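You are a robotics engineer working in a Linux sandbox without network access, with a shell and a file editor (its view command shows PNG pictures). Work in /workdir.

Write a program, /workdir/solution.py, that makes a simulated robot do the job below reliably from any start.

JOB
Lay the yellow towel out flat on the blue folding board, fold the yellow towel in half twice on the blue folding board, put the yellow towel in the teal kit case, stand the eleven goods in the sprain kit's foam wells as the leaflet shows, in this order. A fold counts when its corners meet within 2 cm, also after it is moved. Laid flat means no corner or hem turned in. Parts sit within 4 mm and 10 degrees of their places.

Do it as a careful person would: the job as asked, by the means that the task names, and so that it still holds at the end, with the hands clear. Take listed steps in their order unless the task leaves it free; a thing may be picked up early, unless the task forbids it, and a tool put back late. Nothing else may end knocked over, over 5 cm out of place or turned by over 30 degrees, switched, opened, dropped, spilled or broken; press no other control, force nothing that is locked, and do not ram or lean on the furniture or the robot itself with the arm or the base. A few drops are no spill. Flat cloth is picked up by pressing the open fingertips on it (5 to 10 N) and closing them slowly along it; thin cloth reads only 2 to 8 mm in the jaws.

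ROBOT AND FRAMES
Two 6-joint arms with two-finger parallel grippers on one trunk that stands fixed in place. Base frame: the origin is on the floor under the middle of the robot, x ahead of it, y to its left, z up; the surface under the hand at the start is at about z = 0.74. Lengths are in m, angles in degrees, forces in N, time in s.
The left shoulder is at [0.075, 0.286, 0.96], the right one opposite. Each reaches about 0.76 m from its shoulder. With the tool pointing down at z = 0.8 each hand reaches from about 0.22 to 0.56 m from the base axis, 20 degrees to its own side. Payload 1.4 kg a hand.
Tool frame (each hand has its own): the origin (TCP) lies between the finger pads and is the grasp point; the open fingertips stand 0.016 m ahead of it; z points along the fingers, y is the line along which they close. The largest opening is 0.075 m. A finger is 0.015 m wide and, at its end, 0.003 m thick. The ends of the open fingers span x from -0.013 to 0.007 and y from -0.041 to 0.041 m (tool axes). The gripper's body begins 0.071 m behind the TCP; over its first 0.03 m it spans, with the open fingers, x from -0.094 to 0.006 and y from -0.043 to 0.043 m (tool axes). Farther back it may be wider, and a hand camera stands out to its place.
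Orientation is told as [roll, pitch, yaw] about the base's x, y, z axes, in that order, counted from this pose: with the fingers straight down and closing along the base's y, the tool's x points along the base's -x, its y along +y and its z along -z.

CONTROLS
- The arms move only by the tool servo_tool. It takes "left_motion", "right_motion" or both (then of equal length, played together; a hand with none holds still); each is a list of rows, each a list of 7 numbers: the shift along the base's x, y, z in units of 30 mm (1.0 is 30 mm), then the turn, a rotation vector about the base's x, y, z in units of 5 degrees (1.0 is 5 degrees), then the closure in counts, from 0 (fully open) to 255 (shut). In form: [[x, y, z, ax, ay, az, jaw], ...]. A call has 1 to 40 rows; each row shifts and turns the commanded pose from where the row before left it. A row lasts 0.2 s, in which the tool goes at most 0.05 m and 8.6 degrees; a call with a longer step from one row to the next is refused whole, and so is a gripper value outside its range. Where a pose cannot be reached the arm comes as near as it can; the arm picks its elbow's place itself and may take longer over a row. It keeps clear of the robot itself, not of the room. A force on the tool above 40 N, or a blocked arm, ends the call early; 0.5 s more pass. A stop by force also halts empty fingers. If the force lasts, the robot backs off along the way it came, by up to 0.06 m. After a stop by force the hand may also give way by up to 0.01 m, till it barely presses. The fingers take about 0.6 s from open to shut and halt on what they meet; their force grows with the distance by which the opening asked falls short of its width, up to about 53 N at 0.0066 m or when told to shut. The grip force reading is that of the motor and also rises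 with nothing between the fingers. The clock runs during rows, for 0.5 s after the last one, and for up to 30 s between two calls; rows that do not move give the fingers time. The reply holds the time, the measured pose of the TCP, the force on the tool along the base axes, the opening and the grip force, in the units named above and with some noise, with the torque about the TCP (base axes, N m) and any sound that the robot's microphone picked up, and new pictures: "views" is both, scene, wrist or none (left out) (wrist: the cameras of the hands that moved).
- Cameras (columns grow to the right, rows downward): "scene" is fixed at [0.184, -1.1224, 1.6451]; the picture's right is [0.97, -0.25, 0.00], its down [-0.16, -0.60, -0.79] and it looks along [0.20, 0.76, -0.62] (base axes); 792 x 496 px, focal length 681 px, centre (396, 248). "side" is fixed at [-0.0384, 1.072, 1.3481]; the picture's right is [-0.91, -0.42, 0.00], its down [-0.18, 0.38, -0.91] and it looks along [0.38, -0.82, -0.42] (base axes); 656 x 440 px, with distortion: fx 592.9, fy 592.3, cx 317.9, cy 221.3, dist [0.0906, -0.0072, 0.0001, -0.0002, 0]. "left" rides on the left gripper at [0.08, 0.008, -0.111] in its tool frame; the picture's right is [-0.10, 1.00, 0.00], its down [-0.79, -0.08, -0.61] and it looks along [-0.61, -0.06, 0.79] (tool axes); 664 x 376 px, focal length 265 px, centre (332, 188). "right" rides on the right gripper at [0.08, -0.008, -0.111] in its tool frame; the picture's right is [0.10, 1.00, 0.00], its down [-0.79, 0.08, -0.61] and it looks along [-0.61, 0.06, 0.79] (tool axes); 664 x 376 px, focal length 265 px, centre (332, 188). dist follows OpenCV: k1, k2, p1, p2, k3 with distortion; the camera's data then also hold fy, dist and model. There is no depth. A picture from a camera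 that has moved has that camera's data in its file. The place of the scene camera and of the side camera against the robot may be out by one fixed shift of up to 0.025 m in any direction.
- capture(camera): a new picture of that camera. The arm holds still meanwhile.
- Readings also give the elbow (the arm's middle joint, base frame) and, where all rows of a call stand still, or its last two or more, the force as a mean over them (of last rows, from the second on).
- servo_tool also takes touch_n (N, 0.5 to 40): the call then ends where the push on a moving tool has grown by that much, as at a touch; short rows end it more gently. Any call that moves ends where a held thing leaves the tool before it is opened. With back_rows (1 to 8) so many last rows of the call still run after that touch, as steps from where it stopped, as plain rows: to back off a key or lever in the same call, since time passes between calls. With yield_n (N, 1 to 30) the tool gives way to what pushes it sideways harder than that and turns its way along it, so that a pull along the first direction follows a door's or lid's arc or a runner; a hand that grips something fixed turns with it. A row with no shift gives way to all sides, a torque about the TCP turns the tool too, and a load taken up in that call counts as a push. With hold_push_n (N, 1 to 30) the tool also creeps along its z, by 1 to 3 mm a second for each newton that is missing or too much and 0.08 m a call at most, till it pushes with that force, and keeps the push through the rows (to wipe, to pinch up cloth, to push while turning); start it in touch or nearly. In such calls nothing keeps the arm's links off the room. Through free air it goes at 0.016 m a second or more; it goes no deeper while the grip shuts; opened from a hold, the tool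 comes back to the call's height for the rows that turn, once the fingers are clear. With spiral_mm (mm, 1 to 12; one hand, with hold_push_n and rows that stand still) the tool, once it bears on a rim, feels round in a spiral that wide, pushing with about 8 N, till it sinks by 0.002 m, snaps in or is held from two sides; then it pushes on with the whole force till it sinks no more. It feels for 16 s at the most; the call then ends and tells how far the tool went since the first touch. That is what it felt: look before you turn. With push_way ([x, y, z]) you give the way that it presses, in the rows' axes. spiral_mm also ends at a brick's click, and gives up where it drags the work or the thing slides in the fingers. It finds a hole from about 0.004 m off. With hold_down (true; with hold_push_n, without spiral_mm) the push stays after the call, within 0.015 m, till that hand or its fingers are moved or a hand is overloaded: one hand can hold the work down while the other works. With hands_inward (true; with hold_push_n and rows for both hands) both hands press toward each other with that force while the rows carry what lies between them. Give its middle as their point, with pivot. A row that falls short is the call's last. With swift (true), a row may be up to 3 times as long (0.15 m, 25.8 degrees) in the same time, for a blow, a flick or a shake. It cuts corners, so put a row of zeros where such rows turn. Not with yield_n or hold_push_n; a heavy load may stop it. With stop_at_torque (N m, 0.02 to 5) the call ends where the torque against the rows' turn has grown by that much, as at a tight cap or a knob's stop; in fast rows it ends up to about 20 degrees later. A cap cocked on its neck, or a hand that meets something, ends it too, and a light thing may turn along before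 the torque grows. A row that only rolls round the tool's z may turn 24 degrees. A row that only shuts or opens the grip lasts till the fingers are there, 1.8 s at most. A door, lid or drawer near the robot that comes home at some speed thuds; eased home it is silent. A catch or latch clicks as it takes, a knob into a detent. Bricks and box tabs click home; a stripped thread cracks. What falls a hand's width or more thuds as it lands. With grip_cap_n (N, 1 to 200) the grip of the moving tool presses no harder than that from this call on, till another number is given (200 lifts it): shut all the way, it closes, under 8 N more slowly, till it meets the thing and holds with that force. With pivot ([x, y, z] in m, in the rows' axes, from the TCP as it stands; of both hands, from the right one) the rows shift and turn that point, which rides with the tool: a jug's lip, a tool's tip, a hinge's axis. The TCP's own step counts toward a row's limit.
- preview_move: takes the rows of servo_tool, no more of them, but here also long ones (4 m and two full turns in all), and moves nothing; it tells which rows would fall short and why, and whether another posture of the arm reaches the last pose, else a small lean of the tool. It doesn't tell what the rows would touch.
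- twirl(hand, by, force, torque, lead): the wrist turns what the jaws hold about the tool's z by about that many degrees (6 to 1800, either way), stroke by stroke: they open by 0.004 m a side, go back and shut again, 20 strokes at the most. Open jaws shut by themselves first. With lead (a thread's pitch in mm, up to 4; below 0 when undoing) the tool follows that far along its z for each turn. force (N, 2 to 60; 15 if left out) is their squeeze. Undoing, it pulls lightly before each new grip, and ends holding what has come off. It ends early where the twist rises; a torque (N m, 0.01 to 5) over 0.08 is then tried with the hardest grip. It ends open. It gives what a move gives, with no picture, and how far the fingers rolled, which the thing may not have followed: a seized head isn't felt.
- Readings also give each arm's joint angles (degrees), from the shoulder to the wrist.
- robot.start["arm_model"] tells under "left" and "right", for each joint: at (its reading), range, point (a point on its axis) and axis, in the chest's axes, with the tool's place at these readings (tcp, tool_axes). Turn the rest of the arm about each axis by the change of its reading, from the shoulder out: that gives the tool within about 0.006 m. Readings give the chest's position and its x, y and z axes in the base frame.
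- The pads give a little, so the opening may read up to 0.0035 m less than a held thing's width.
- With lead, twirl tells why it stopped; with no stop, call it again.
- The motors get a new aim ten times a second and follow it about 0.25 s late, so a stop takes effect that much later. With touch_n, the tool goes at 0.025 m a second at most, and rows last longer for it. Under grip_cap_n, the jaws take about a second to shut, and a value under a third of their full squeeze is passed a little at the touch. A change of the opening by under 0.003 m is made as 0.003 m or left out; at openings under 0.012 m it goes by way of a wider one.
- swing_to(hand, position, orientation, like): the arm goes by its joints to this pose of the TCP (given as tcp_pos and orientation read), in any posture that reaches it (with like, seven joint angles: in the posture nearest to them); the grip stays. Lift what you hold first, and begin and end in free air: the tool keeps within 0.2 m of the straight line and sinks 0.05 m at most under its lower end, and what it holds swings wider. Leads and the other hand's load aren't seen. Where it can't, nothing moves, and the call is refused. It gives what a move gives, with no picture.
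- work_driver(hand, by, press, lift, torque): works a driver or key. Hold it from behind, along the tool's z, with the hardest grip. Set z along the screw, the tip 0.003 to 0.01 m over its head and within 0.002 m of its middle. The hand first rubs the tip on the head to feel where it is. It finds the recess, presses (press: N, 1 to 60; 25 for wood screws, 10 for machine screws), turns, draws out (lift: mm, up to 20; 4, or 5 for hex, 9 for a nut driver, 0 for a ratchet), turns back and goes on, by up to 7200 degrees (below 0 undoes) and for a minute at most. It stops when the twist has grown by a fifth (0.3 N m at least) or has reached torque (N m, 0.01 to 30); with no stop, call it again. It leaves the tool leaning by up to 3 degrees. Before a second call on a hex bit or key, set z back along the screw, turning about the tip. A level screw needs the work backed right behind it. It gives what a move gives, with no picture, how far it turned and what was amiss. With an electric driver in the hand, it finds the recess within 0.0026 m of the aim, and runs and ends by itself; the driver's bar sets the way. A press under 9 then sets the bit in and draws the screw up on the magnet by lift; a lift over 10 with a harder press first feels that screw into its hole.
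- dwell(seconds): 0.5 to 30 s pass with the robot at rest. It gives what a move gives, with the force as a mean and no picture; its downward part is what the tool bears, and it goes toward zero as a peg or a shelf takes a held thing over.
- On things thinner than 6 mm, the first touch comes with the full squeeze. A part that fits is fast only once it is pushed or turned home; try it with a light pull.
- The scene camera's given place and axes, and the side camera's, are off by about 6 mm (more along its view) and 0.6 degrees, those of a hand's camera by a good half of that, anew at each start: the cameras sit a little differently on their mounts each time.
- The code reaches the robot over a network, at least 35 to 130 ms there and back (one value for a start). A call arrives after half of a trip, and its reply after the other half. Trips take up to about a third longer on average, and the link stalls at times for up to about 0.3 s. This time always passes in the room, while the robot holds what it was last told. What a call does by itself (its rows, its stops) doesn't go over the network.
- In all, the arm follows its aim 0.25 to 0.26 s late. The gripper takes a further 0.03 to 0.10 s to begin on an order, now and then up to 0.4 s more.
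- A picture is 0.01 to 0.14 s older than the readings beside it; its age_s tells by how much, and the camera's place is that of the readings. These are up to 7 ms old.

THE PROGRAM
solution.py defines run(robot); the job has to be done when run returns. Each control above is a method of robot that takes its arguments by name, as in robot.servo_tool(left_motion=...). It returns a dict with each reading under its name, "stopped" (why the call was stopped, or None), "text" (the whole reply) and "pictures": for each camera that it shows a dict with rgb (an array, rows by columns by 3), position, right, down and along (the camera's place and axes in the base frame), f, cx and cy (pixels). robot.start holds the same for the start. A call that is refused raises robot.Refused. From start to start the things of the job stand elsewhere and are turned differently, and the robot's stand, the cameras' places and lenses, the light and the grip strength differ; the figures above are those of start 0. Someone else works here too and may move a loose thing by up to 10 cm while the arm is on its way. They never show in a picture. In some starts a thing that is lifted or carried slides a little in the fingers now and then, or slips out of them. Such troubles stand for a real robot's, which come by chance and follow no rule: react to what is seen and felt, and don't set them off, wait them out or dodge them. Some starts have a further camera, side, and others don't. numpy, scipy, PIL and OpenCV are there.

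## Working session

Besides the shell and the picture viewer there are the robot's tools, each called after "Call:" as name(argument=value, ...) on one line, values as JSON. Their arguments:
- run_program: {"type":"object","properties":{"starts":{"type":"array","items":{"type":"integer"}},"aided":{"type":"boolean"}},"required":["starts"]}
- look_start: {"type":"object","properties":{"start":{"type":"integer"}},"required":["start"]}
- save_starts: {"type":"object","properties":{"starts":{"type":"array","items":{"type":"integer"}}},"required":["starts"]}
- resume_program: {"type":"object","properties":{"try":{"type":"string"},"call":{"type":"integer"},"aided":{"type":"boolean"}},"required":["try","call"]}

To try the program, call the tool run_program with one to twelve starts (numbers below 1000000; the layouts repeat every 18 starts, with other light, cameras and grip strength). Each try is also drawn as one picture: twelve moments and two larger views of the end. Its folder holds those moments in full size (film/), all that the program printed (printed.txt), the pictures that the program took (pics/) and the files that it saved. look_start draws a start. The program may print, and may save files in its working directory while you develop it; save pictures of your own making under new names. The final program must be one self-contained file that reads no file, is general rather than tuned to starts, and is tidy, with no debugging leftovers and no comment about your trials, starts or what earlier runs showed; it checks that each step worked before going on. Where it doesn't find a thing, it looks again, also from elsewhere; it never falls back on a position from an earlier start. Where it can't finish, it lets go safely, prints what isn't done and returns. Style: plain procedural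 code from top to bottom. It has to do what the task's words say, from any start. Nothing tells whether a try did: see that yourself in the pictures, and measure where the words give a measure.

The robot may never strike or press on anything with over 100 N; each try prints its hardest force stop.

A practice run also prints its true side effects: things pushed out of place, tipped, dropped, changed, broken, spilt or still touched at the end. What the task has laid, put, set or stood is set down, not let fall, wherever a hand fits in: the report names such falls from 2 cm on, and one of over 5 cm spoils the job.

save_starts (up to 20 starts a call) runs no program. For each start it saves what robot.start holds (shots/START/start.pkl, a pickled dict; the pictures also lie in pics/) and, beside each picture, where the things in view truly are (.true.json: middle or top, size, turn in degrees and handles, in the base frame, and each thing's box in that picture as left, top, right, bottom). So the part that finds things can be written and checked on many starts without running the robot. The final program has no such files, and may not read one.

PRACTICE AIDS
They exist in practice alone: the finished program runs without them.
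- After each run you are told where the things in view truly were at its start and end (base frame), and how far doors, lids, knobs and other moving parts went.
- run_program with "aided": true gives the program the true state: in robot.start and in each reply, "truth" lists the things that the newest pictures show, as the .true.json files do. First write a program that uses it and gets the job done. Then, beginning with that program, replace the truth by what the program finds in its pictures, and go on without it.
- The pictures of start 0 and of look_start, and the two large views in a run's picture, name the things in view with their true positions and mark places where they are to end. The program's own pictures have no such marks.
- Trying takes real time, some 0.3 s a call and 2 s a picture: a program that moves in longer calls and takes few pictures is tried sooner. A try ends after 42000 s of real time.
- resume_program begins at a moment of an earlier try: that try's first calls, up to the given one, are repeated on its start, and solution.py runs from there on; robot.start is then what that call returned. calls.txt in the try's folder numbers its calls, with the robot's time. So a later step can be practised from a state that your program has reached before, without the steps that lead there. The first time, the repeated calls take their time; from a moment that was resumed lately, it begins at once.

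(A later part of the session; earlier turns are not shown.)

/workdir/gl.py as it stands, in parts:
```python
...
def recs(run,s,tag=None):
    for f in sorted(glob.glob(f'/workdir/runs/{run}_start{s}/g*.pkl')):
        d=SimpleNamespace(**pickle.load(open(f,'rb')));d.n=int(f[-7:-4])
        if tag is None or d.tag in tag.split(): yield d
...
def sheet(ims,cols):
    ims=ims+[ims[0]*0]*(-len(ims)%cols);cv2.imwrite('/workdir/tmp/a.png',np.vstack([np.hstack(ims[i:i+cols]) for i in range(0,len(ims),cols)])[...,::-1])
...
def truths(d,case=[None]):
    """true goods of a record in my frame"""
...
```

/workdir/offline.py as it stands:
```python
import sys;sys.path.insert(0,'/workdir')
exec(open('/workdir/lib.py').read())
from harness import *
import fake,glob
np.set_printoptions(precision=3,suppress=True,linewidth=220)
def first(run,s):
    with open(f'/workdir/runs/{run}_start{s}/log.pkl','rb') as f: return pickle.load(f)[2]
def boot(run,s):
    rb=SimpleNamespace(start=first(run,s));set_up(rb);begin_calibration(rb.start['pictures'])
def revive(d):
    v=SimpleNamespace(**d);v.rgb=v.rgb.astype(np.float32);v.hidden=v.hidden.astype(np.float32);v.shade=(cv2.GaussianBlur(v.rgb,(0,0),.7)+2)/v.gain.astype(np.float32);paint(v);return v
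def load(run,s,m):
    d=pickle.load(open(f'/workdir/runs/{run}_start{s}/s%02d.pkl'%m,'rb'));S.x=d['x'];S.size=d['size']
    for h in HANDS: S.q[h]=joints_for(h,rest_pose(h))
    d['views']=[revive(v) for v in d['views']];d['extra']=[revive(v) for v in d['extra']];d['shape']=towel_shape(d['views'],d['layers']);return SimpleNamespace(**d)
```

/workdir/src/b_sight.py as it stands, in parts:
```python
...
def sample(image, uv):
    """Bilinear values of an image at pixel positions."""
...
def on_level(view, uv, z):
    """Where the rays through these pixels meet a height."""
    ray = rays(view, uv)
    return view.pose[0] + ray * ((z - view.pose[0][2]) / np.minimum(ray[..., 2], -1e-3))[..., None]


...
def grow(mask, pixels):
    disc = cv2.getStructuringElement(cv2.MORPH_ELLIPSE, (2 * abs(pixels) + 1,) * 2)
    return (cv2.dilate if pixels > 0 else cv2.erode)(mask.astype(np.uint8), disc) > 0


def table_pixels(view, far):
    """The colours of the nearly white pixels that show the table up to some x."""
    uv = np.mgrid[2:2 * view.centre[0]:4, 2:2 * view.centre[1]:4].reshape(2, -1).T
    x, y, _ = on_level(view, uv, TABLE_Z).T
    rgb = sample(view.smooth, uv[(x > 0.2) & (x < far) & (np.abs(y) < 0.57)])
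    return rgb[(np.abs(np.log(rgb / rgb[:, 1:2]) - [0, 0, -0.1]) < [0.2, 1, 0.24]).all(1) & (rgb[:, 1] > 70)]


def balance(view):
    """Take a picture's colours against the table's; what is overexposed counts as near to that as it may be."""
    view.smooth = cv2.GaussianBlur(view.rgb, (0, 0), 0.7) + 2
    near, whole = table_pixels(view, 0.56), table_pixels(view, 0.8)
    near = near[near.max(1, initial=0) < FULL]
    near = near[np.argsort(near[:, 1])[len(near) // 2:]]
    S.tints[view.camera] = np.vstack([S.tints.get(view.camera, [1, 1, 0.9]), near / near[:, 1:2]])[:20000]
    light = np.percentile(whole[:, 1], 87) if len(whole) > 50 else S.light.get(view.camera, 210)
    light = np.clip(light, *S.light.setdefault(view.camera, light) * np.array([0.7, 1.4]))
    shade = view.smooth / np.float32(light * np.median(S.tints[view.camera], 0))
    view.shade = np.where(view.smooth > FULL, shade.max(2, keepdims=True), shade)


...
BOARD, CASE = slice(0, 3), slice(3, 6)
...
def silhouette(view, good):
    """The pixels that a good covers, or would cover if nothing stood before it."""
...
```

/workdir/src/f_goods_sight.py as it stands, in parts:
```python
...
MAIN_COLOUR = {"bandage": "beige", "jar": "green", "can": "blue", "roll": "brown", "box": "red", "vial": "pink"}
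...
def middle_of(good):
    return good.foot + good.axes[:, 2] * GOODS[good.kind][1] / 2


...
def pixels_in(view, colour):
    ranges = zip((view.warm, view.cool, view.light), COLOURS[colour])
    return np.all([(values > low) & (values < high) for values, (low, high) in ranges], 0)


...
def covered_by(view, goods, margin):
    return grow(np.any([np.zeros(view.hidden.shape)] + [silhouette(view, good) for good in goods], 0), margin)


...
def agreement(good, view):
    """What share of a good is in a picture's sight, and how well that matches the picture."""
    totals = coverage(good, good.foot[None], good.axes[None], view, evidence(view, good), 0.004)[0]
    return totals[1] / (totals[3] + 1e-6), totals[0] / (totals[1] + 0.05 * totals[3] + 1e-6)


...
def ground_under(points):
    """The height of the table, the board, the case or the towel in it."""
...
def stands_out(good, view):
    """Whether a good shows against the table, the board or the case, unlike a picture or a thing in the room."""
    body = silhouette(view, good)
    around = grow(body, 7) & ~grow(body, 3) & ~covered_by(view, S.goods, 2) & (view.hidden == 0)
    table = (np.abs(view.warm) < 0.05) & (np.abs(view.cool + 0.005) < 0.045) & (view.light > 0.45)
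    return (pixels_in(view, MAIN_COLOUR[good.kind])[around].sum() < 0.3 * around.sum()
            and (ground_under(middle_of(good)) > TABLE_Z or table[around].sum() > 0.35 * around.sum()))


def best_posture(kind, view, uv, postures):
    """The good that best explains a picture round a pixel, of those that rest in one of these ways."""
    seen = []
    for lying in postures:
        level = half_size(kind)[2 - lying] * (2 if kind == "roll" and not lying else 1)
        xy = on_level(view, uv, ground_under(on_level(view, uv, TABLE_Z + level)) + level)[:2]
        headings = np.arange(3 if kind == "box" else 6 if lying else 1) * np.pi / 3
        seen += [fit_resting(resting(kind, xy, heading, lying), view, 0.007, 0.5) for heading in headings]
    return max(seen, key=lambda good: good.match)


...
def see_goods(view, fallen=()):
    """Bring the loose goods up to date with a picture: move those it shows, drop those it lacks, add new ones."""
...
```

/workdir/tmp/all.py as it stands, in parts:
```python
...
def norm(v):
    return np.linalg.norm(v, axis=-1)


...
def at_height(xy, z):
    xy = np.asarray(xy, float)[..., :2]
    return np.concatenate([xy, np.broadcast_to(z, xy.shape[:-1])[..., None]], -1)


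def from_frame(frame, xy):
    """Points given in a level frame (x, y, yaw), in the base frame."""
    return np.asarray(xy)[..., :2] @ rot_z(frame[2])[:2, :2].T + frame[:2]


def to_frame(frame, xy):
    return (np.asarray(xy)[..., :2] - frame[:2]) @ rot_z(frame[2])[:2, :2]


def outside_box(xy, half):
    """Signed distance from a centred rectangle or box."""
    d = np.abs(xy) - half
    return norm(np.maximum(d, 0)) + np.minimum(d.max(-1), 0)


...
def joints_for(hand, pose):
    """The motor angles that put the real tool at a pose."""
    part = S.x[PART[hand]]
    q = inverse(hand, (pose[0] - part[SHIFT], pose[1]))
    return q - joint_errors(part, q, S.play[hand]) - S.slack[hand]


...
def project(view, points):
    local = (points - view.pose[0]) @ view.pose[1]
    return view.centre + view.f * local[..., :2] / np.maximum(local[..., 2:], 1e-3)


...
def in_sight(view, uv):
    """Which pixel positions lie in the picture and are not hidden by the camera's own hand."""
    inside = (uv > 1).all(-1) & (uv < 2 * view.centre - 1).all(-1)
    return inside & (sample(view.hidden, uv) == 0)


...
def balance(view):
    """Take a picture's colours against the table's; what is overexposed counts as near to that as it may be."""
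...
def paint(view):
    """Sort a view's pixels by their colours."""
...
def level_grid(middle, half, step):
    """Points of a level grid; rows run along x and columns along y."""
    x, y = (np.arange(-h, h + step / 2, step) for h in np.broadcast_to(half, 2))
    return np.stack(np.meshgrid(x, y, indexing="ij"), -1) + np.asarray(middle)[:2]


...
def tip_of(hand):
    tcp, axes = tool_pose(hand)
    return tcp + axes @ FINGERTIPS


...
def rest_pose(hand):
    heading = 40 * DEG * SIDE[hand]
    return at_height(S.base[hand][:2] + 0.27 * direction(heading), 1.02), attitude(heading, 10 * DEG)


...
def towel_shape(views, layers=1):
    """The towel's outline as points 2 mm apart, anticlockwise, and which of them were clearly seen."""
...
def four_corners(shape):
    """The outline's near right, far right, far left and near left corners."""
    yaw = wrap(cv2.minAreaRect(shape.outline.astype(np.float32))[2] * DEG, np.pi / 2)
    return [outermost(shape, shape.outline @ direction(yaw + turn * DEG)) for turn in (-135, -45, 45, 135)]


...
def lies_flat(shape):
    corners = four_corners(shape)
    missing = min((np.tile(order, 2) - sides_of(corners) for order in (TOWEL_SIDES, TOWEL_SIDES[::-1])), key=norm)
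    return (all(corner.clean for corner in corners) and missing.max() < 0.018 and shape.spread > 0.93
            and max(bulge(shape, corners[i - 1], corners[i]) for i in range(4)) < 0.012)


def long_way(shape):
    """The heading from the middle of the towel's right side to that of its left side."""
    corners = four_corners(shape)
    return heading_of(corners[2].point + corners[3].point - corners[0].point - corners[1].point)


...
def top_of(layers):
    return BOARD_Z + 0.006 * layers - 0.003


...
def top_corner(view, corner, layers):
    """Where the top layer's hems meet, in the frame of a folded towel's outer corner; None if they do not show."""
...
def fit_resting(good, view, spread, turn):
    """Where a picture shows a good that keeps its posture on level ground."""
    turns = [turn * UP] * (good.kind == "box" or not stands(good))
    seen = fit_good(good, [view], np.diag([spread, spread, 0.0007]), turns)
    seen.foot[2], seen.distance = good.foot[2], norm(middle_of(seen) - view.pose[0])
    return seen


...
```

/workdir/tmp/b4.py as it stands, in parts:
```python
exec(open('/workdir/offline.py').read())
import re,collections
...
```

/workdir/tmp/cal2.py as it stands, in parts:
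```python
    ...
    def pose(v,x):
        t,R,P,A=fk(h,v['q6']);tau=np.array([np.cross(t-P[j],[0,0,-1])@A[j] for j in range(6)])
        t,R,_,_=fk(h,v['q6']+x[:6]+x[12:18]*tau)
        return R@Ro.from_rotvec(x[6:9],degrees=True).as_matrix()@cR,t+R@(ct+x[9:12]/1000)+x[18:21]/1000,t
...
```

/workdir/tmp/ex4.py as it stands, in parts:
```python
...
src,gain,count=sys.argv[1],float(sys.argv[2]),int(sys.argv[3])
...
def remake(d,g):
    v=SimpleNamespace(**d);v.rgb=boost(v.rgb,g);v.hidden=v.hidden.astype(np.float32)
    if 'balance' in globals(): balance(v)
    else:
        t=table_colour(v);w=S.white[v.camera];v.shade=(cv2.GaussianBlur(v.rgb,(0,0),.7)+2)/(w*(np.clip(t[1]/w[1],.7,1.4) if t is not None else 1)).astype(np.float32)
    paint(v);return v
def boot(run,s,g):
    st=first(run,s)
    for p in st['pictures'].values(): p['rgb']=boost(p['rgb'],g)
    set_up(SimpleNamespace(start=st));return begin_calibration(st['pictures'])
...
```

```bash
cd /workdir && python3 - <<'EOF'
p='src/b_sight.py';s=open(p).read()
s=s.replace('''def table_pixels(view, far):
    """The colours of the nearly white pixels that show the table up to some x."""''','''def table_pixels(view, middle, half):
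    """The colours of the nearly white pixels that show a part of the table."""''')
s=s.replace('''    x, y, _ = on_level(view, uv, TABLE_Z).T
    rgb = sample(view.smooth, uv[(x > 0.2) & (x < far) & (np.abs(y) < 0.57)])
''','''    rgb = sample(view.smooth, uv[outside_box(on_level(view, uv, TABLE_Z)[:, :2] - middle, half) < 0])
''')
s=s.replace("near, whole = table_pixels(view, 0.56), table_pixels(view, 0.8)","near, whole = table_pixels(view, [0.38, 0.05], [0.18, 0.45]), table_pixels(view, [0.5, 0], [0.3, 0.6])")
s=s.replace("np.median(S.tints[view.camera], 0)","np.percentile(S.tints[view.camera], 30, 0)")
open(p,'w').write(s)
p='src/f_goods_sight.py';s=open(p).read()
s=s.replace("(np.abs(view.cool + 0.005) < 0.045)","(np.abs(view.cool) < 0.05)")
open(p,'w').write(s)
EOF
cat > tmp/ex7.py <<'EOF'
import sys;A=sys.argv[1:];sys.argv=['','src','1','0'];__name__='x';exec(open('/workdir/tmp/ex4.py').read())
R={};Fl=[]
def share(good,view):
    body=silhouette(view,good);around=grow(body,7)&~grow(body,3)&~covered_by(view,S.goods,2)&(view.hidden==0)
    table=(np.abs(view.warm)<.05)&(np.abs(view.cool)<.05)&(view.light>.45);return table[around].mean(),(table|view.teal|view.blue)[around].mean()
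for a in A:
    RUN,s,*ns=a.split(':');boot(RUN,s,1)
    for d in recs(RUN,s,'look_from_above take stand_goods set_down'):
        if d.n>25 and str(d.n) not in ns: continue
        v=remake(d.view,1);S.x=d.x;tr=truths(d)
        if str(d.n) in ns:
            S.goods=list(d.goods);S.q['right']=joints_for('right',d.tool);n=len(S.goods);old=list(S.goods);see_goods(v)
            for g in S.goods:
                if not any(g is o for o in old) and not any(t.kind==g.kind and norm(t.centre-middle_of(g))<.02 for t in tr): print('false',a,d.n,g.kind,g.foot.round(3),'%.2f'%g.match,np.round(share(g,v),2),'dist %.2f'%g.distance)
        S.goods=tr
        for t in tr:
            if d.view['located'] and outside_box(to_frame(S.x[CASE],t.foot),CASE_HALF)>0 and t.centre[2]<.79 and agreement(t,v)[0]>.7 and agreement(t,v)[1]>.2: R.setdefault(t.kind,[]).append(share(t,v))
for k,r in R.items(): print(k,len(r),np.percentile(r,[1,5,10,25,50],0).T.round(2).tolist())
EOF
(python3 tmp/ex7.py 026:12:7 026:17:16:30 026:19:2 026:23:11 026:24:19 026:29:3 028:65:19 > tmp/o1.txt 2>&1 &); python3 tmp/ex7.py 028:71:65:14:60:79 028:75:47 028:76:51 029:77:9 029:80:22 029:84:7:64:68 029:87:76:31 029:82:61:76 029:83:49; sleep 5; cat tmp/o1.txt
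```

```text
false 028:71:65:14:60:79 14 can [ 0.485 -0.481  0.74 ] 0.46 [0.42 0.44] dist 0.30
false 028:71:65:14:60:79 60 can [ 0.488 -0.476  0.74 ] 0.50 [0.35 0.4 ] dist 0.28
false 028:71:65:14:60:79 65 roll [ 0.798 -0.106  0.74 ] 0.65 [0.94 0.94] dist 0.32
false 028:71:65:14:60:79 79 vial [ 0.543 -0.32   0.74 ] 0.48 [0.9 0.9] dist 0.31
false 028:75:47 47 roll [ 0.185 -0.276  0.74 ] 0.44 [0.5 0.5] dist 0.34
false 028:76:51 51 roll [ 0.173 -0.206  0.74 ] 0.68 [0.43 0.49] dist 0.42
false 029:77:9 9 roll [0.172 0.15  0.74 ] 0.49 [0.75 0.75] dist 0.56
false 029:80:22 22 roll [ 0.186 -0.282  0.74 ] 0.40 [0.53 0.53] dist 0.34
false 029:80:22 22 roll [ 0.187 -0.245  0.74 ] 0.59 [0.37 0.47] dist 0.36
false 029:84:7:64:68 7 roll [ 0.175 -0.148  0.74 ] 0.65 [0.5 0.5] dist 0.33
false 029:87:76:31 31 roll [ 0.85  -0.191  0.74 ] 0.44 [0.42 0.42] dist 0.60
false 029:87:76:31 76 roll [ 0.768 -0.112  0.74 ] 0.61 [0.44 0.44] dist 0.52
bandage 43 [[0.65, 0.68, 0.73, 0.94, 1.0], [0.68, 0.73, 0.86, 0.95, 1.0]]
jar 15 [[0.81, 0.93, 1.0, 1.0, 1.0], [0.96, 0.98, 1.0, 1.0, 1.0]]
roll 53 [[0.73, 0.85, 0.92, 1.0, 1.0], [0.77, 0.89, 0.94, 1.0, 1.0]]
box 25 [[0.63, 0.67, 0.73, 0.88, 1.0], [0.77, 0.86, 0.87, 0.94, 1.0]]
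vial 109 [[0.4, 0.58, 0.73, 0.96, 1.0], [0.6, 0.69, 0.78, 0.97, 1.0]]
can 24 [[0.38, 0.47, 0.59, 0.8, 1.0], [0.46, 0.51, 0.68, 0.83, 1.0]]
false 026:12:7 7 roll [ 0.173 -0.141  0.74 ] 0.65 [0.55 0.55] dist 0.34
false 026:17:16:30 16 roll [ 0.835 -0.103  0.74 ] 0.60 [0.78 0.78] dist 0.49
false 026:17:16:30 30 roll [ 0.808 -0.101  0.74 ] 0.66 [0.99 0.99] dist 0.33
false 026:19:2 2 roll [0.179 0.283 0.74 ] 0.60 [0.6 0.6] dist 0.59
false 026:23:11 11 roll [ 0.171 -0.257  0.74 ] 0.78 [0.42 0.42] dist 0.39
false 026:24:19 19 roll [ 0.222 -0.155  0.74 ] 0.53 [0.46 0.46] dist 0.19
false 028:65:19 19 roll [ 0.177 -0.269  0.74 ] 0.38 [0.43 0.43] dist 0.30
bandage 23 [[0.68, 0.69, 0.74, 0.94, 1.0], [0.7, 0.75, 0.85, 0.98, 1.0]]
can 13 [[0.62, 0.64, 0.66, 0.78, 0.86], [0.65, 0.65, 0.66, 0.78, 0.92]]
jar 10 [[0.83, 0.9, 0.98, 1.0, 1.0], [0.92, 0.95, 0.99, 1.0, 1.0]]
roll 45 [[0.71, 0.9, 0.92, 1.0, 1.0], [0.73, 0.9, 0.92, 1.0, 1.0]]
vial 85 [[0.18, 0.56, 0.67, 0.88, 1.0], [0.57, 0.64, 0.71, 0.9, 1.0]]
box 17 [[0.56, 0.76, 0.83, 0.96, 1.0], [0.56, 0.76, 0.83, 0.96, 1.0]]
```

```bash
cd /workdir && python3 - <<'EOF'
p='src/f_goods_sight.py';s=open(p).read()
old=s[s.index("    table = (np.abs(view.warm) < 0.05)"):s.index("def best_posture")]
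new='''    table = (np.abs(view.warm) < 0.05) & (np.abs(view.cool) < 0.05) & (view.light > 0.45)
    wanted = 0.65 if good.kind == "roll" else 0.35
    return (pixels_in(view, MAIN_COLOUR[good.kind])[around].sum() < 0.3 * around.sum()
            and (ground_under(middle_of(good)) > TABLE_Z or (table | view.teal)[around].sum() > wanted * around.sum()))


'''
s=s.replace(old,new);open(p,'w').write(s)
p='offline.py';s=open(p).read()
s=s.replace("v.shade=(cv2.GaussianBlur(v.rgb,(0,0),.7)+2)/v.gain.astype(np.float32);paint(v)","balance(v);paint(v)");open(p,'w').write(s)
EOF
sed -n 40,100p towdev.py; ls runs/028_start65 | tr '\n' ' ' | cut -c1-900; (python3 tmp/ex4.py src 1.15 12 029:79 029:82 > tmp/o1.txt 2>&1 &) ; python3 tmp/ex4.py src 1.35 12 029:78 029:84; cat tmp/o1.txt
```

```text
    with safe(): P('before',CT())
    old(grips)
    with safe(): S.robot.capture(camera='scene');P('after',CT());P('held',*['%s %.1f d%s'%(h[0],opening(h)*1000,np.sort((norm(corners_true()-tip_of(h))*1000).round().astype(int))[:2]) for h in grips])
@wrapper('give_up_grips')
def _(old):
    DEV.flip=None
    with safe():
        if sys.exc_info()[1]: P('MISSED',sys.exc_info()[1],(S.reply['stopped'] or '')[:70],re.findall(r'out of reach[^\n]*',S.reply['text'])[:1],[opening(h) for h in HANDS])
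    old()
@wrapper('flip')
def _(old,grips,goals,layers,offset):
    with safe(): P('flip',layers,[(h[0],(g.corner*1000).round(),((g.spot-g.corner)*1000).round(),(goals[h].point*1000).round()) for h,g in grips.items()])
    DEV.flip=goals;DEV.mid=[];old(grips,goals,layers,offset)
@wrapper('let_go')
def _(old,hands,sweep=(0,0)):
    if DEV.flip:
        with safe(): S.robot.capture(camera='scene')
        with safe(): P('end',[(h[0],(tip_of(h)*1000).round(),(DEV.flip[h].point*1000).round()) for h in hands if h in DEV.flip],CT())
        P('mid',DEV.mid);DEV.flip=None
    old(hands,sweep)
@wrapper('corner_in')
def _(old,view,corner,layers=1,within=.03):
    r=old(view,corner,layers,within)
    with safe():
        if DEV.flip: DEV.mid.append((view.camera[0],r and (r.point*1000).round().tolist(),CT()))
    return r
@wrapper('top_corner')
def _(old,view,corner,layers):
    r=old(view,corner,layers)
    with safe():
        DEV.n+=1;pickle.dump(dict(view=slim(view),T=true_towel(),x=S.x,point=corner.point,axis=corner.axis,layers=layers,top=r),open('h%02d.pkl'%DEV.n,'wb'))
        C=corners_true();C=C[np.argsort(norm(C[:,:2]-corner.point))[:layers]];C=to_frame(np.r_[corner.point,corner.axis],C[np.argsort(C[:,2])])
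        P('top h%d'%DEV.n,None if r is None else (r*1000).round(),'true %d'%(norm(C[:,None]-C).max()*1000),(C*1000).round().astype(int).tolist())
    return r
@wrapper('corner_gap')
def _(old,shape,index,layers):
    r=old(shape,index,layers);P('gap %.1f'%(r*1000));return r
@wrapper('has_reached')
def _(old,stage,shape):
    r=old(stage,shape)
    with safe():
        if stage>0: P('stage',stage,bool(r))
    if stage==3 and r and DEV.__dict__.get('force',0)>0: DEV.force-=1;P('FORCED');return False
    return r
@wrapper('look')
def _(old,camera):
    DEV.view=old(camera);return DEV.view
calls.txt dev.txt film film.png g001.pkl g002.pkl g003.pkl g004.pkl g005.pkl g006.pkl g007.pkl g008.pkl g009.pkl g010.pkl g011.pkl g012.pkl g013.pkl g014.pkl g015.pkl g016.pkl g017.pkl g018.pkl g019.pkl g020.pkl g021.pkl g022.pkl g023.pkl g024.pkl g025.pkl g026.pkl g027.pkl g028.pkl g029.pkl g030.pkl g031.pkl g032.pkl g033.pkl g034.pkl g035.pkl g036.pkl g037.pkl g038.pkl g039.pkl g040.pkl g041.pkl g042.pkl g043.pkl g044.pkl g045.pkl g046.pkl g047.pkl h01.pkl h02.pkl h03.pkl h04.pkl h05.pkl h06.pkl h07.pkl h08.pkl h09.pkl h10.pkl h11.pkl log.pkl m01.png m02.png m03.png m04.png m05.png m06.png m07.png m08.png m09.png m10.png m11.png m12.png m13.png m14.png m15.png m16.png m17.png m18.png m19.png m20.png pics printed.txt s01.pkl s04.pkl s05.pkl s06.pkl s09.pkl s10.pkl s11.pkl s12.pkl s13.pkl s16.pkl s17.pkl s18.pkl s19.pkl s20.pkl snap054.pkl snap076.pkl snap099.pkl snap176.pkl snap197.pkl 
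029:78 111 ban 2/2 m0.74 e1.3 jar 2/2 m0.79 e1.3 can 1/1 m0.57 e2.2 rol 7/8 m0.65 e1.3 box 4/4 m0.84 e1.4 via 18/19 m0.72 e1.1 false []
029:84 111 ban 6/6 m0.71 e1.0 jar 3/3 m0.82 e0.8 can 2/2 m0.74 e2.6 rol 7/7 m0.80 e1.5 box 1/1 m0.79 e1.1 via 13/13 m0.76 e1.1 false []
029:79 111 ban 4/6 m0.59 e1.1 jar 4/4 m0.83 e0.6 can 3/3 m0.69 e1.2 rol 5/5 m0.62 e0.9 box 4/4 m0.75 e0.6 via 13/13 m0.61 e1.4 false []
029:82 111 ban 3/3 m0.65 e0.3 jar 1/1 m0.78 e0.5 can 0/0 m0.00 e0.0 rol 5/5 m0.73 e0.7 box 2/2 m0.75 e0.9 via 9/9 m0.65 e0.9 false []
```

```bash
cd /workdir && cat > tmp/ex8.py <<'EOF'
"""towel perception at other exposures; level 0 = as recorded"""
import sys;SRCD,*A=sys.argv[1:];sys.argv=['',SRCD,'1','0'];__name__='x';exec(open('/workdir/tmp/ex4.py').read())
out={}
def rumple_count(shape,layers):
    frame=np.r_[shape.outline.mean(0),long_way(shape)];grid=from_frame(frame,level_grid((0,0),np.ptp(to_frame(frame,shape.outline),axis=0)/2-.035,.002));r=[]
    for view in shape.views:
        uv=project(view,at_height(grid,top_of(layers)));light=cv2.GaussianBlur(np.log(sample(view.shade[...,:2].sum(2),uv)),(0,0),.8);r.append(((np.hypot(*np.gradient(light))>.05)&grow(in_sight(view,uv),-3)).sum())
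    return max(r)
for s in range(65,77):
    boot('028',s,1);base=S.light['left'] if 'balance' in globals() else 1
    for level in map(float,A):
        g=level/base if level else 1;boot('028',s,g)
        for h in HANDS: S.q[h]=joints_for(h,rest_pose(h))
        for f in sorted(glob.glob(f'/workdir/runs/028_start{s}/[sh]*.pkl')):
            name=f.split('/')[-1]
            if name.startswith('snap'): continue
            d=pickle.load(open(f,'rb'));S.x=d['x']
            if name[0]=='s':
                S.size=d['size'];sh=towel_shape([remake(v,g) for v in d['views']],d['layers'])
                out[s,name,level]=None if sh is None else dict(spread=sh.spread,clear=sh.clear.mean(),flat=lies_flat(sh),corners=np.array([c.point for c in four_corners(sh)]),layers=d['layers'],rum=rumple_count(sh,d['layers']) if d['layers']>1 else 0)
            else:
                v=remake(d['view'],g);c=SimpleNamespace(point=d['point'],axis=d['axis']);out[s,name,level]=dict(top=top_corner(v,c,d['layers']),was=d['top'],clip=(v.rgb[v.yellow][:,0]>250).mean())
pickle.dump(out,open('/workdir/tmp/ex8_%s_%s.pkl'%(SRCD.split('/')[-1],A[0]),'wb'))
EOF
(python3 tmp/ex8.py src 0 140; echo a) & (python3 tmp/ex8.py tmp/src_029 0; python3 tmp/ex8.py src 280); wait; python3 - <<'EOF'
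import pickle,numpy as np
O=pickle.load(open('/workdir/tmp/ex8_src_029_0.pkl','rb'));N=pickle.load(open('/workdir/tmp/ex8_src_0.pkl','rb'));N.update(pickle.load(open('/workdir/tmp/ex8_src_280.pkl','rb')))
for level in (0,140,280):
    dc=[];ds=[];fl=[];ru=[];tp=[];none=[];cl=[];clip=[]
    for (s,n,_),o in O.items():
        r=N[s,n,level]
        if n[0]=='s':
            if o is None or r is None: none.append((s,n));continue
            ds.append(r['spread']-o['spread']);cl.append(r['clear']-o['clear'])
            if o['flat'] or o['layers']>1: dc.append(np.linalg.norm(r['corners']-o['corners'],axis=1).max()*1000)
            if o['flat']!=r['flat']: fl.append((s,n,o['flat']))
            if o['layers']>1: ru.append((int(o['rum']),int(r['rum'])))
        else:
            clip.append(r['clip'])
            if (o['top'] is None)!=(r['top'] is None): none.append((s,n,o['top'] is None))
            elif o['top'] is not None: tp.append(np.linalg.norm(o['top']-r['top'])*1000)
    print(level,'corner',np.percentile(dc,[50,90,100]).round(1),'spread',np.percentile(ds,[0,50,100]).round(3),'clear',np.percentile(cl,[0,5,50]).round(3),'flat diff',fl,'top',np.percentile(tp,[50,90,100]).round(1),len(tp),'none',none,'clip',np.percentile(clip,[50,90,100]).round(2),'\n rumple',sorted(ru)[-8:])
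EOF
```

```text
a
0 corner [0.7 1.4 6.6] spread [-0.003 -0.001  0.   ] clear [-0.033 -0.004  0.   ] flat diff [(69, 's12.pkl', np.True_)] top [0.  0.  7.2] 67 none [] clip [0.   0.   0.15] 
 rumple [(0, 0), (0, 0), (0, 0), (0, 0), (0, 0), (0, 0), (6, 7), (218, 207)]
140 corner [0.7 1.3 4.8] spread [-0.004 -0.001  0.   ] clear [-0.026 -0.004  0.   ] flat diff [(69, 's12.pkl', np.True_)] top [0.  0.  7.2] 67 none [] clip [0. 0. 0.] 
 rumple [(0, 0), (0, 0), (0, 0), (0, 0), (0, 0), (0, 0), (6, 7), (218, 203)]
280 corner [0.8 1.6 3.3] spread [-0.005 -0.001  0.002] clear [-0.019 -0.     0.   ] flat diff [] top [0.  1.  7.2] 67 none [] clip [0.26 0.8  0.91] 
 rumple [(0, 0), (0, 0), (0, 0), (0, 0), (0, 0), (0, 0), (6, 7), (218, 208)]
```

```bash
cd /workdir; python3 - <<'EOF'
import pickle,glob,numpy as np,collections
R=[]
for f in sorted(glob.glob('runs/029_start*/tries.pkl')):
    for r in pickle.load(open(f,'rb')): r['s']=int(f.split('start')[1].split('/')[0]);R.append(r)
print(len(R))
for var in 'ABCD':
    print(var,' '.join('%s %d/%d'%(k,sum(r['ok'] for r in rr),len(rr)) for k in ('bandage','jar','can','roll','box','vial') for rr in [[r for r in R if r['var']==var and r['kind']==k]]),
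      'z med %.1f'%np.median([r['z'] for r in R if r['var']==var and r['z'] is not None and r['ok']]),'case move',np.round([np.mean([np.linalg.norm(r['case'][1]-r['case'][0])*1000 for r in R if r['var']==var]),np.max([np.linalg.norm(r['case'][1]-r['case'][0])*1000 for r in R if r['var']==var])],2),'shove',np.round(np.median([np.linalg.norm(r['shove'])*1000 for r in R if r['var']==var]),1), 'tilt',np.percentile([r['t']['tilt'] for r in R if r['var']==var and r['ok'] and r['t']],[50,90,100]))
for r in R:
    if not r['ok'] or (r['z'] or 0)>7: print(r['s'],r['kind'],r['var'],'rel %.0f'%r['rel'],r['ok'],'z',r['z'] and round(r['z']),'tilt',r['t'] and r['t']['tilt'],(r['foot']*1000).round(),(r['shove']*1000).round())
EOF
for s in 83 85 87; do echo "== $s"; grep -a "^6box" runs/029_start$s/dev.txt | cut -c1-900; done; grep -ao "MISSED([^)]*)" runs/029_start*/dev.txt | sort | uniq -c; grep -ao "=> [a-z]* \(LOOSE\|ok +[0-9]\)[^t]*" runs/029_start*/dev.txt | cut -c10-70
```

```text
205
A bandage 3/4 jar 3/3 can 3/3 roll 20/22 box 8/10 vial 9/9 z med 0.8 case move [0.02 1.  ] shove 8.4 tilt [2. 4. 5.]
B bandage 6/6 jar 1/1 can 3/3 roll 19/22 box 7/10 vial 11/11 z med 1.0 case move [0.08 1.  ] shove 12.4 tilt [3. 4. 5.]
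C bandage 6/6 jar 3/3 can 1/1 roll 17/20 box 8/9 vial 12/12 z med 1.0 case move [0.1 1. ] shove 17.0 tilt [3. 4. 6.]
D bandage 5/5 jar 3/3 can 3/3 roll 18/21 box 8/8 vial 8/10 z med 4.0 case move [0.1 1. ] shove 8.7 tilt [2. 4. 5.]
78 bandage A rel 107 False z 11 tilt 2 [ 0.  0. 11.] [-7.  5. -6.]
78 roll C rel 100 False z 14 tilt 4 [ 1.  1. 15.] [-14.  10.  -9.]
78 box A rel 109 False z 14 tilt 4 [ 2. -1. 13.] [-5.  4. -5.]
80 roll B rel -173 False z 13 tilt 4 [ 3. -1. 13.] [-8. -9. -8.]
81 roll D rel 101 True z 9 tilt 4 [-2.  2.  8.] [-7.  4. -0.]
83 roll B rel 178 False z 13 tilt 4 [ 0.  2. 14.] [-8. -8. -7.]
83 box A rel 97 False z 15 tilt 0 [ 7. -2. 13.] [-4.  3. -2.]
83 box B rel -174 False z 14 tilt 3 [ 2.  3. 13.] [-9. -8. -8.]
83 box C rel 97 False z 14 tilt 3 [ 2. -3. 13.] [-8.  6. -4.]
83 box B rel -173 False z 15 tilt 2 [ 6.  4. 14.] [-9. -8. -8.]
83 vial D rel -120 False z 15 tilt 7 [ 2. -6. 14.] [-2. -8. -0.]
84 roll D rel 141 False z 15 tilt 2 [-8. -0. 14.] [-9. -0. -0.]
84 roll B rel -168 False z 13 tilt 4 [ 4. -1. 12.] [-9. -7. -8.]
84 vial D rel 160 False z 13 tilt 2 [-1.  2. 13.] [-9.  0. -0.]
85 bandage D rel 114 True z 8 tilt 2 [-1.  0.  7.] [-7.  4. -0.]
85 roll A rel 111 False z 15 tilt 3 [ 5. -1. 16.] [-5.  3. -4.]
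86 bandage D rel 96 True z 8 tilt 2 [-1. -0.  7.] [-6.  5. -0.]
86 roll D rel 93 False z 15 tilt 4 [ 5. -3. 16.] [-6.  5. -0.]
86 roll C rel 96 False z 6 tilt 18 [1. 1. 7.] [-10.  11.  -7.]
86 roll D rel 97 False z 19 tilt 25 [-14. -18.  15.] [-6.  5. -0.]
87 roll C rel 139 False z 14 tilt 4 [ 5.  1. 14.] [-15.  -2. -12.]
87 roll A rel 100 False z 14 tilt 4 [ 4. -5. 14.] [-5.  3. -3.]
87 box B rel -76 False z 17 tilt 10 [ 9.  3. 17.] [ 4. -7. -1.]
== 83
6box t-22 c0.6 g41 #156 see [-1,0,0]0/0 w21 |11 [0,0,-1]13/12 FORCE (0, -0.005) =>  LOOSE +3 [-1,0,1]48/49 t353 r28 
6box* t-42 c0.7 g47 #177 see [-1,0,1]48/49 w39 |00 [-2,-4,-2]0/2 NEW49 bandage [356,-571] ? m0.35 
6box t-22 c0.7 g50 #189 see [-4,-2,0]0/0 w21 |11 [1,0,-1]12/12 |11 [-1,0,-1]1/0 <A+97 N z15> MISSED(a good does not go into its well) |11 [-1,-2,0]2/1 
6box t-22 c0.5 g55 #208 see [0,-1,0]0/0 w21 |11 [0,1,-1]11/11 |11 [-1,-1,0]2/3 <B-173 N z14> MISSED(a good does not go into its well) |00 [-1,-2,0]2/4 
6box t-22 c0.5 g60 #227 see [-1,-3,0]0/0 w21 |11 [0,0,-1]11/12 |11 [-1,0,0]3/3 <C+97 N z14> MISSED(a good does not go into its well) |10 [-1,-2,0]2/3 
6box t-22 c0.5 g65 #245 see [0,-2,0]0/0 w21 |11 [1,0,0]10/11 |11 [0,0,0]1/2 in <D-173 Y z3> |11 [-1,0,0]12/13 |11 [-1,0,0]1/2 in <A+96 Y z1> |11 [-1,0,1]11/13 |11 [0,-1,-1]3/2 <B-173 N z15> |11 [0,-1,-1]12/11 |11 [-2,0,-1]3/2 in <C+96 Y z1> =>  ok +1 [0,0,0]0/0 t558 r45 
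== 85
6box* t-65 c7.0 g42 #145 {#146 40 (right hand): the arm was blocked; the commanded pos} see [6,-3,0]0/0 w39 |00 [1,-3,-3]1/1 
6box t-22 c0.8 g46 #161 see [-3,2,0]0/0 w22 |11 [-1,1,0]11/12 FORCE (0.007, 0) =>  LOOSE +3 [1,1,-1]56/56 t357 r28 
6box* t10 c0.4 g52 #182 see [1,0,-1]56/56 w21 |00 [-1,-2,-1]0/1 
6box t-22 c0.5 g55 #194 see [0,-2,0]0/0 w21 |11 [1,0,-1]12/12 |11 [0,0,0]2/3 in <C+115 Y z1> |11 [0,0,0]12/12 |11 [0,0,-1]2/2 in <D+115 Y z3> |11 [-1,0,0]11/11 |11 [-2,0,0]2/2 in <A-154 Y z1> |11 [-2,0,0]12/12 |11 [-1,0,0]2/2 in <B+115 Y z1> =>  ok +1 [0,-1,0]0/0 t447 r35 
== 87
6box t-22 c0.7 g44 #158 see [-4,-4,0]0/0 w22 |11 [-1,0,0]11/12 FORCE (-0.007, 0) =>  LOOSE +3 [0,1,-1]25/24 t359 r29 
6box t-42 c2.1 g50 #178 see [0,0,-1]25/24 w22 |11 [-2,0,1]12/12 |11 [1,1,0]1/10 <B-76 N z17> MISSED(a good does not go into its well) |00 [-3,-1,0]1/12 
6box t-22 c0.5 g55 #196 see [-4,-2,0]0/0 w22 |11 [-1,1,0]11/12 |11 [-1,1,0]2/3 in <C+103 Y z2> |11 [-1,1,0]11/12 |11 [0,1,-1]2/3 in <D+103 Y z7> |11 [-1,1,-1]12/12 |11 [0,1,-1]1/1 in <A+103 Y z2> |11 [0,1,-1]12/12 |11 [0,1,0]2/3 in <B-166 Y z1> =>  ok +1 [0,2,0]0/0 t458 r38 
      4 runs/029_start77/dev.txt:MISSED(a good seems out of reach)
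      1 runs/029_start78/dev.txt:MISSED(a good does not go into its well)
      1 runs/029_start78/dev.txt:MISSED(a good is not where it was)
      4 runs/029_start81/dev.txt:MISSED(a good seems out of reach)
      1 runs/029_start81/dev.txt:MISSED(the fingers did not close on the good)
      3 runs/029_start83/dev.txt:MISSED(a good does not go into its well)
      1 runs/029_start83/dev.txt:MISSED(the fingers did not close on the good)
      1 runs/029_start87/dev.txt:MISSED(a good does not go into its well)
      1 runs/029_start87/dev.txt:MISSED(the fingers did not close on the good)
start77/dev.txt:=>  LOOSE +3 [0,0,1]87/90 
start78/dev.txt:=>  ok +1 [0,0,0]0/0 
start80/dev.txt:=>  ok +1 [1,-1,0]0/0 
start81/dev.txt:=>  LOOSE +3 [0,0,-1]137/41 
start83/dev.txt:=>  LOOSE +3 [-1,0,1]48/49 
start83/dev.txt:=>  ok +1 [0,0,0]0/0 
start84/dev.txt:=>  ok +1 [0,2,0]0/0 
start84/dev.txt:=> box ok +1 [0,2,0]0/0 
start85/dev.txt:=>  LOOSE +3 [1,1,-1]56/56 
start85/dev.txt:=>  ok +1 [0,-1,0]0/0 
start85/dev.txt:=>  ok +2 [0,1,0]0/0 
start85/dev.txt:=> box ok +1 [0,0,0]0/0 
start86/dev.txt:=>  ok +1 [1,2,0]0/0 
start87/dev.txt:=>  LOOSE +3 [0,1,-1]25/24 
start87/dev.txt:=>  ok +1 [0,2,0]0/0 
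start88/dev.txt:=>  ok +1 [1,1,0]0/0 
start88/dev.txt:=> box ok +1 [1,1,0]0/0 
```

```bash
cd /workdir; grep -a -B0 -A1 "did not close\|not where" runs/029_start{78,81,83,87}/dev.txt | cut -c1-260; cat > tmp/ex9.py <<'EOF'
import sys;A=sys.argv[1:];sys.argv=['','src','1','0'];__name__='x';exec(open('/workdir/tmp/ex4.py').read())
import re
ims=[]
for s in (81,83,87):
    line=[l for l in open(f'/workdir/runs/029_start{s}/dev.txt') if 'did not close' in l][0];n=int(re.findall(r' g(\d+) ',line)[0]);boot('029',s,1)
    d=[d for d in recs('029',s) if d.n==n][0];v=remake(d.view,1);S.x=d.x;S.goods=d.goods;S.q['right']=joints_for('right',d.tool)
    g=min(S.goods,key=lambda g:norm((g.foot-tip_of('right'))[:2]));seen=fit_resting(g,v,.005+.01*norm(middle_of(g)-v.pose[0]),.15)
    print(s,g.kind,g.foot,'agree',agreement(g,v),'fit',seen.foot,seen.match,seen.shown,'dist',g.distance,norm(middle_of(g)-v.pose[0]),[t.foot.round(3) for t in truths(d) if t.kind==g.kind])
    im=v.rgb.astype(np.uint8).copy();m=silhouette(v,g);im[m&~grow(m,-1)]=[255,0,255];ims.append(im)
sheet(ims,2)
EOF
python3 tmp/ex9.py
```

```text
runs/029_start78/dev.txt:1ban t-45 c2.5 g7 #24 NEW7 bandage [636,-270] [-1,1,0]0/0 m0.69 GONE7 bandage [607,-196] ? MISSED(a good is not where it was) 
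runs/029_start78/dev.txt-1ban* t-37 c1.4 g8 #26 see [0,0,0]0/0 w41 |11 [1,1,0]1/1 
--
runs/029_start81/dev.txt:1ban t-27 c0.8 g7 #23 NEW7 bandage [301,-335] [-2,-1,0]0/0 m0.89 see ? w1 MISSED(the fingers did not close on the good) 
runs/029_start81/dev.txt-1ban t-27 c0.6 g8 #30 see [-2,-1,0]0/0 w41 |11 [1,0,-1]12/13 |11 [0,-1,-1]2/2 in <D+109 Y z3> {#43 [("the arm can't take that pose from this posture", '0.0')]} =>  ok  [1,-1,0]0/0 t90 r7 
--
runs/029_start83/dev.txt:3can t-14 c0.2 g15 #59 MISSED(the fingers did not close on the good) NEW16 can [541,-282] [1,2,0]0/0 m0.69 
runs/029_start83/dev.txt-3can t-17 c0.4 g17 #67 see [-1,0,0]0/0 w34 |11 [-1,1,0]11/11 |11 [0,0,-1]1/1 in <D+102 Y z1> =>  ok  [1,0,0]0/0 t164 r13 
--
runs/029_start87/dev.txt:5rol t-22 c0.6 g29 #105 MISSED(the fingers did not close on the good) NEW31 roll [592,-327] [-2,0,0]0/0 m0.70 
runs/029_start87/dev.txt-5rol t-25 c0.9 g32 #115 see [-7,-4,0]0/0 w41 |11 [-1,-2,1]11/13 |11 [-1,-1,1]3/4 <A+99 N z14> |11 [-2,-1,2]11/12 |11 [-2,-3,1]2/3 in <B+143 Y z2> |11 [-2,-2,2]11/14 |11 [-2,0,2]4/5 in <C+99 Y z2> |11 [-2,0,2]11/13 |11 [-2,0,2]2/4 in <D
81 bandage [ 0.2850882  -0.27598523  0.74      ] agree (np.float64(0.9999999998396549), np.float64(-0.9523809522355146)) fit [ 0.4118461  -0.17730248  0.74      ] -0.36230815795512544 0.028407777398666314 dist 0.3334349520647964 0.16838426797004072 [array([ 0.303, -0.334,  0.74 ]), array([0.56 , 0.002, 0.744])]
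83 can [ 0.53410351 -0.28429638  0.74      ] agree (np.float64(0.9999999996994298), np.float64(0.493597872786948)) fit [ 0.53866212 -0.28440358  0.74      ] 0.7248127329282874 0.9999999996945295 dist 0.16736662141278832 0.18761979753266667 [array([ 0.539, -0.284,  0.74 ])]
87 roll [ 0.59215918 -0.32890759  0.74      ] agree (np.float64(0.9999999995710847), np.float64(0.3355132594346226)) fit [ 0.58717317 -0.33041839  0.74      ] 0.8395561034974484 0.9999999996013033 dist 0.2731158435051263 0.16823979940250655 [array([ 0.594, -0.328,  0.74 ]), array([0.441, 0.044, 0.744])]
```

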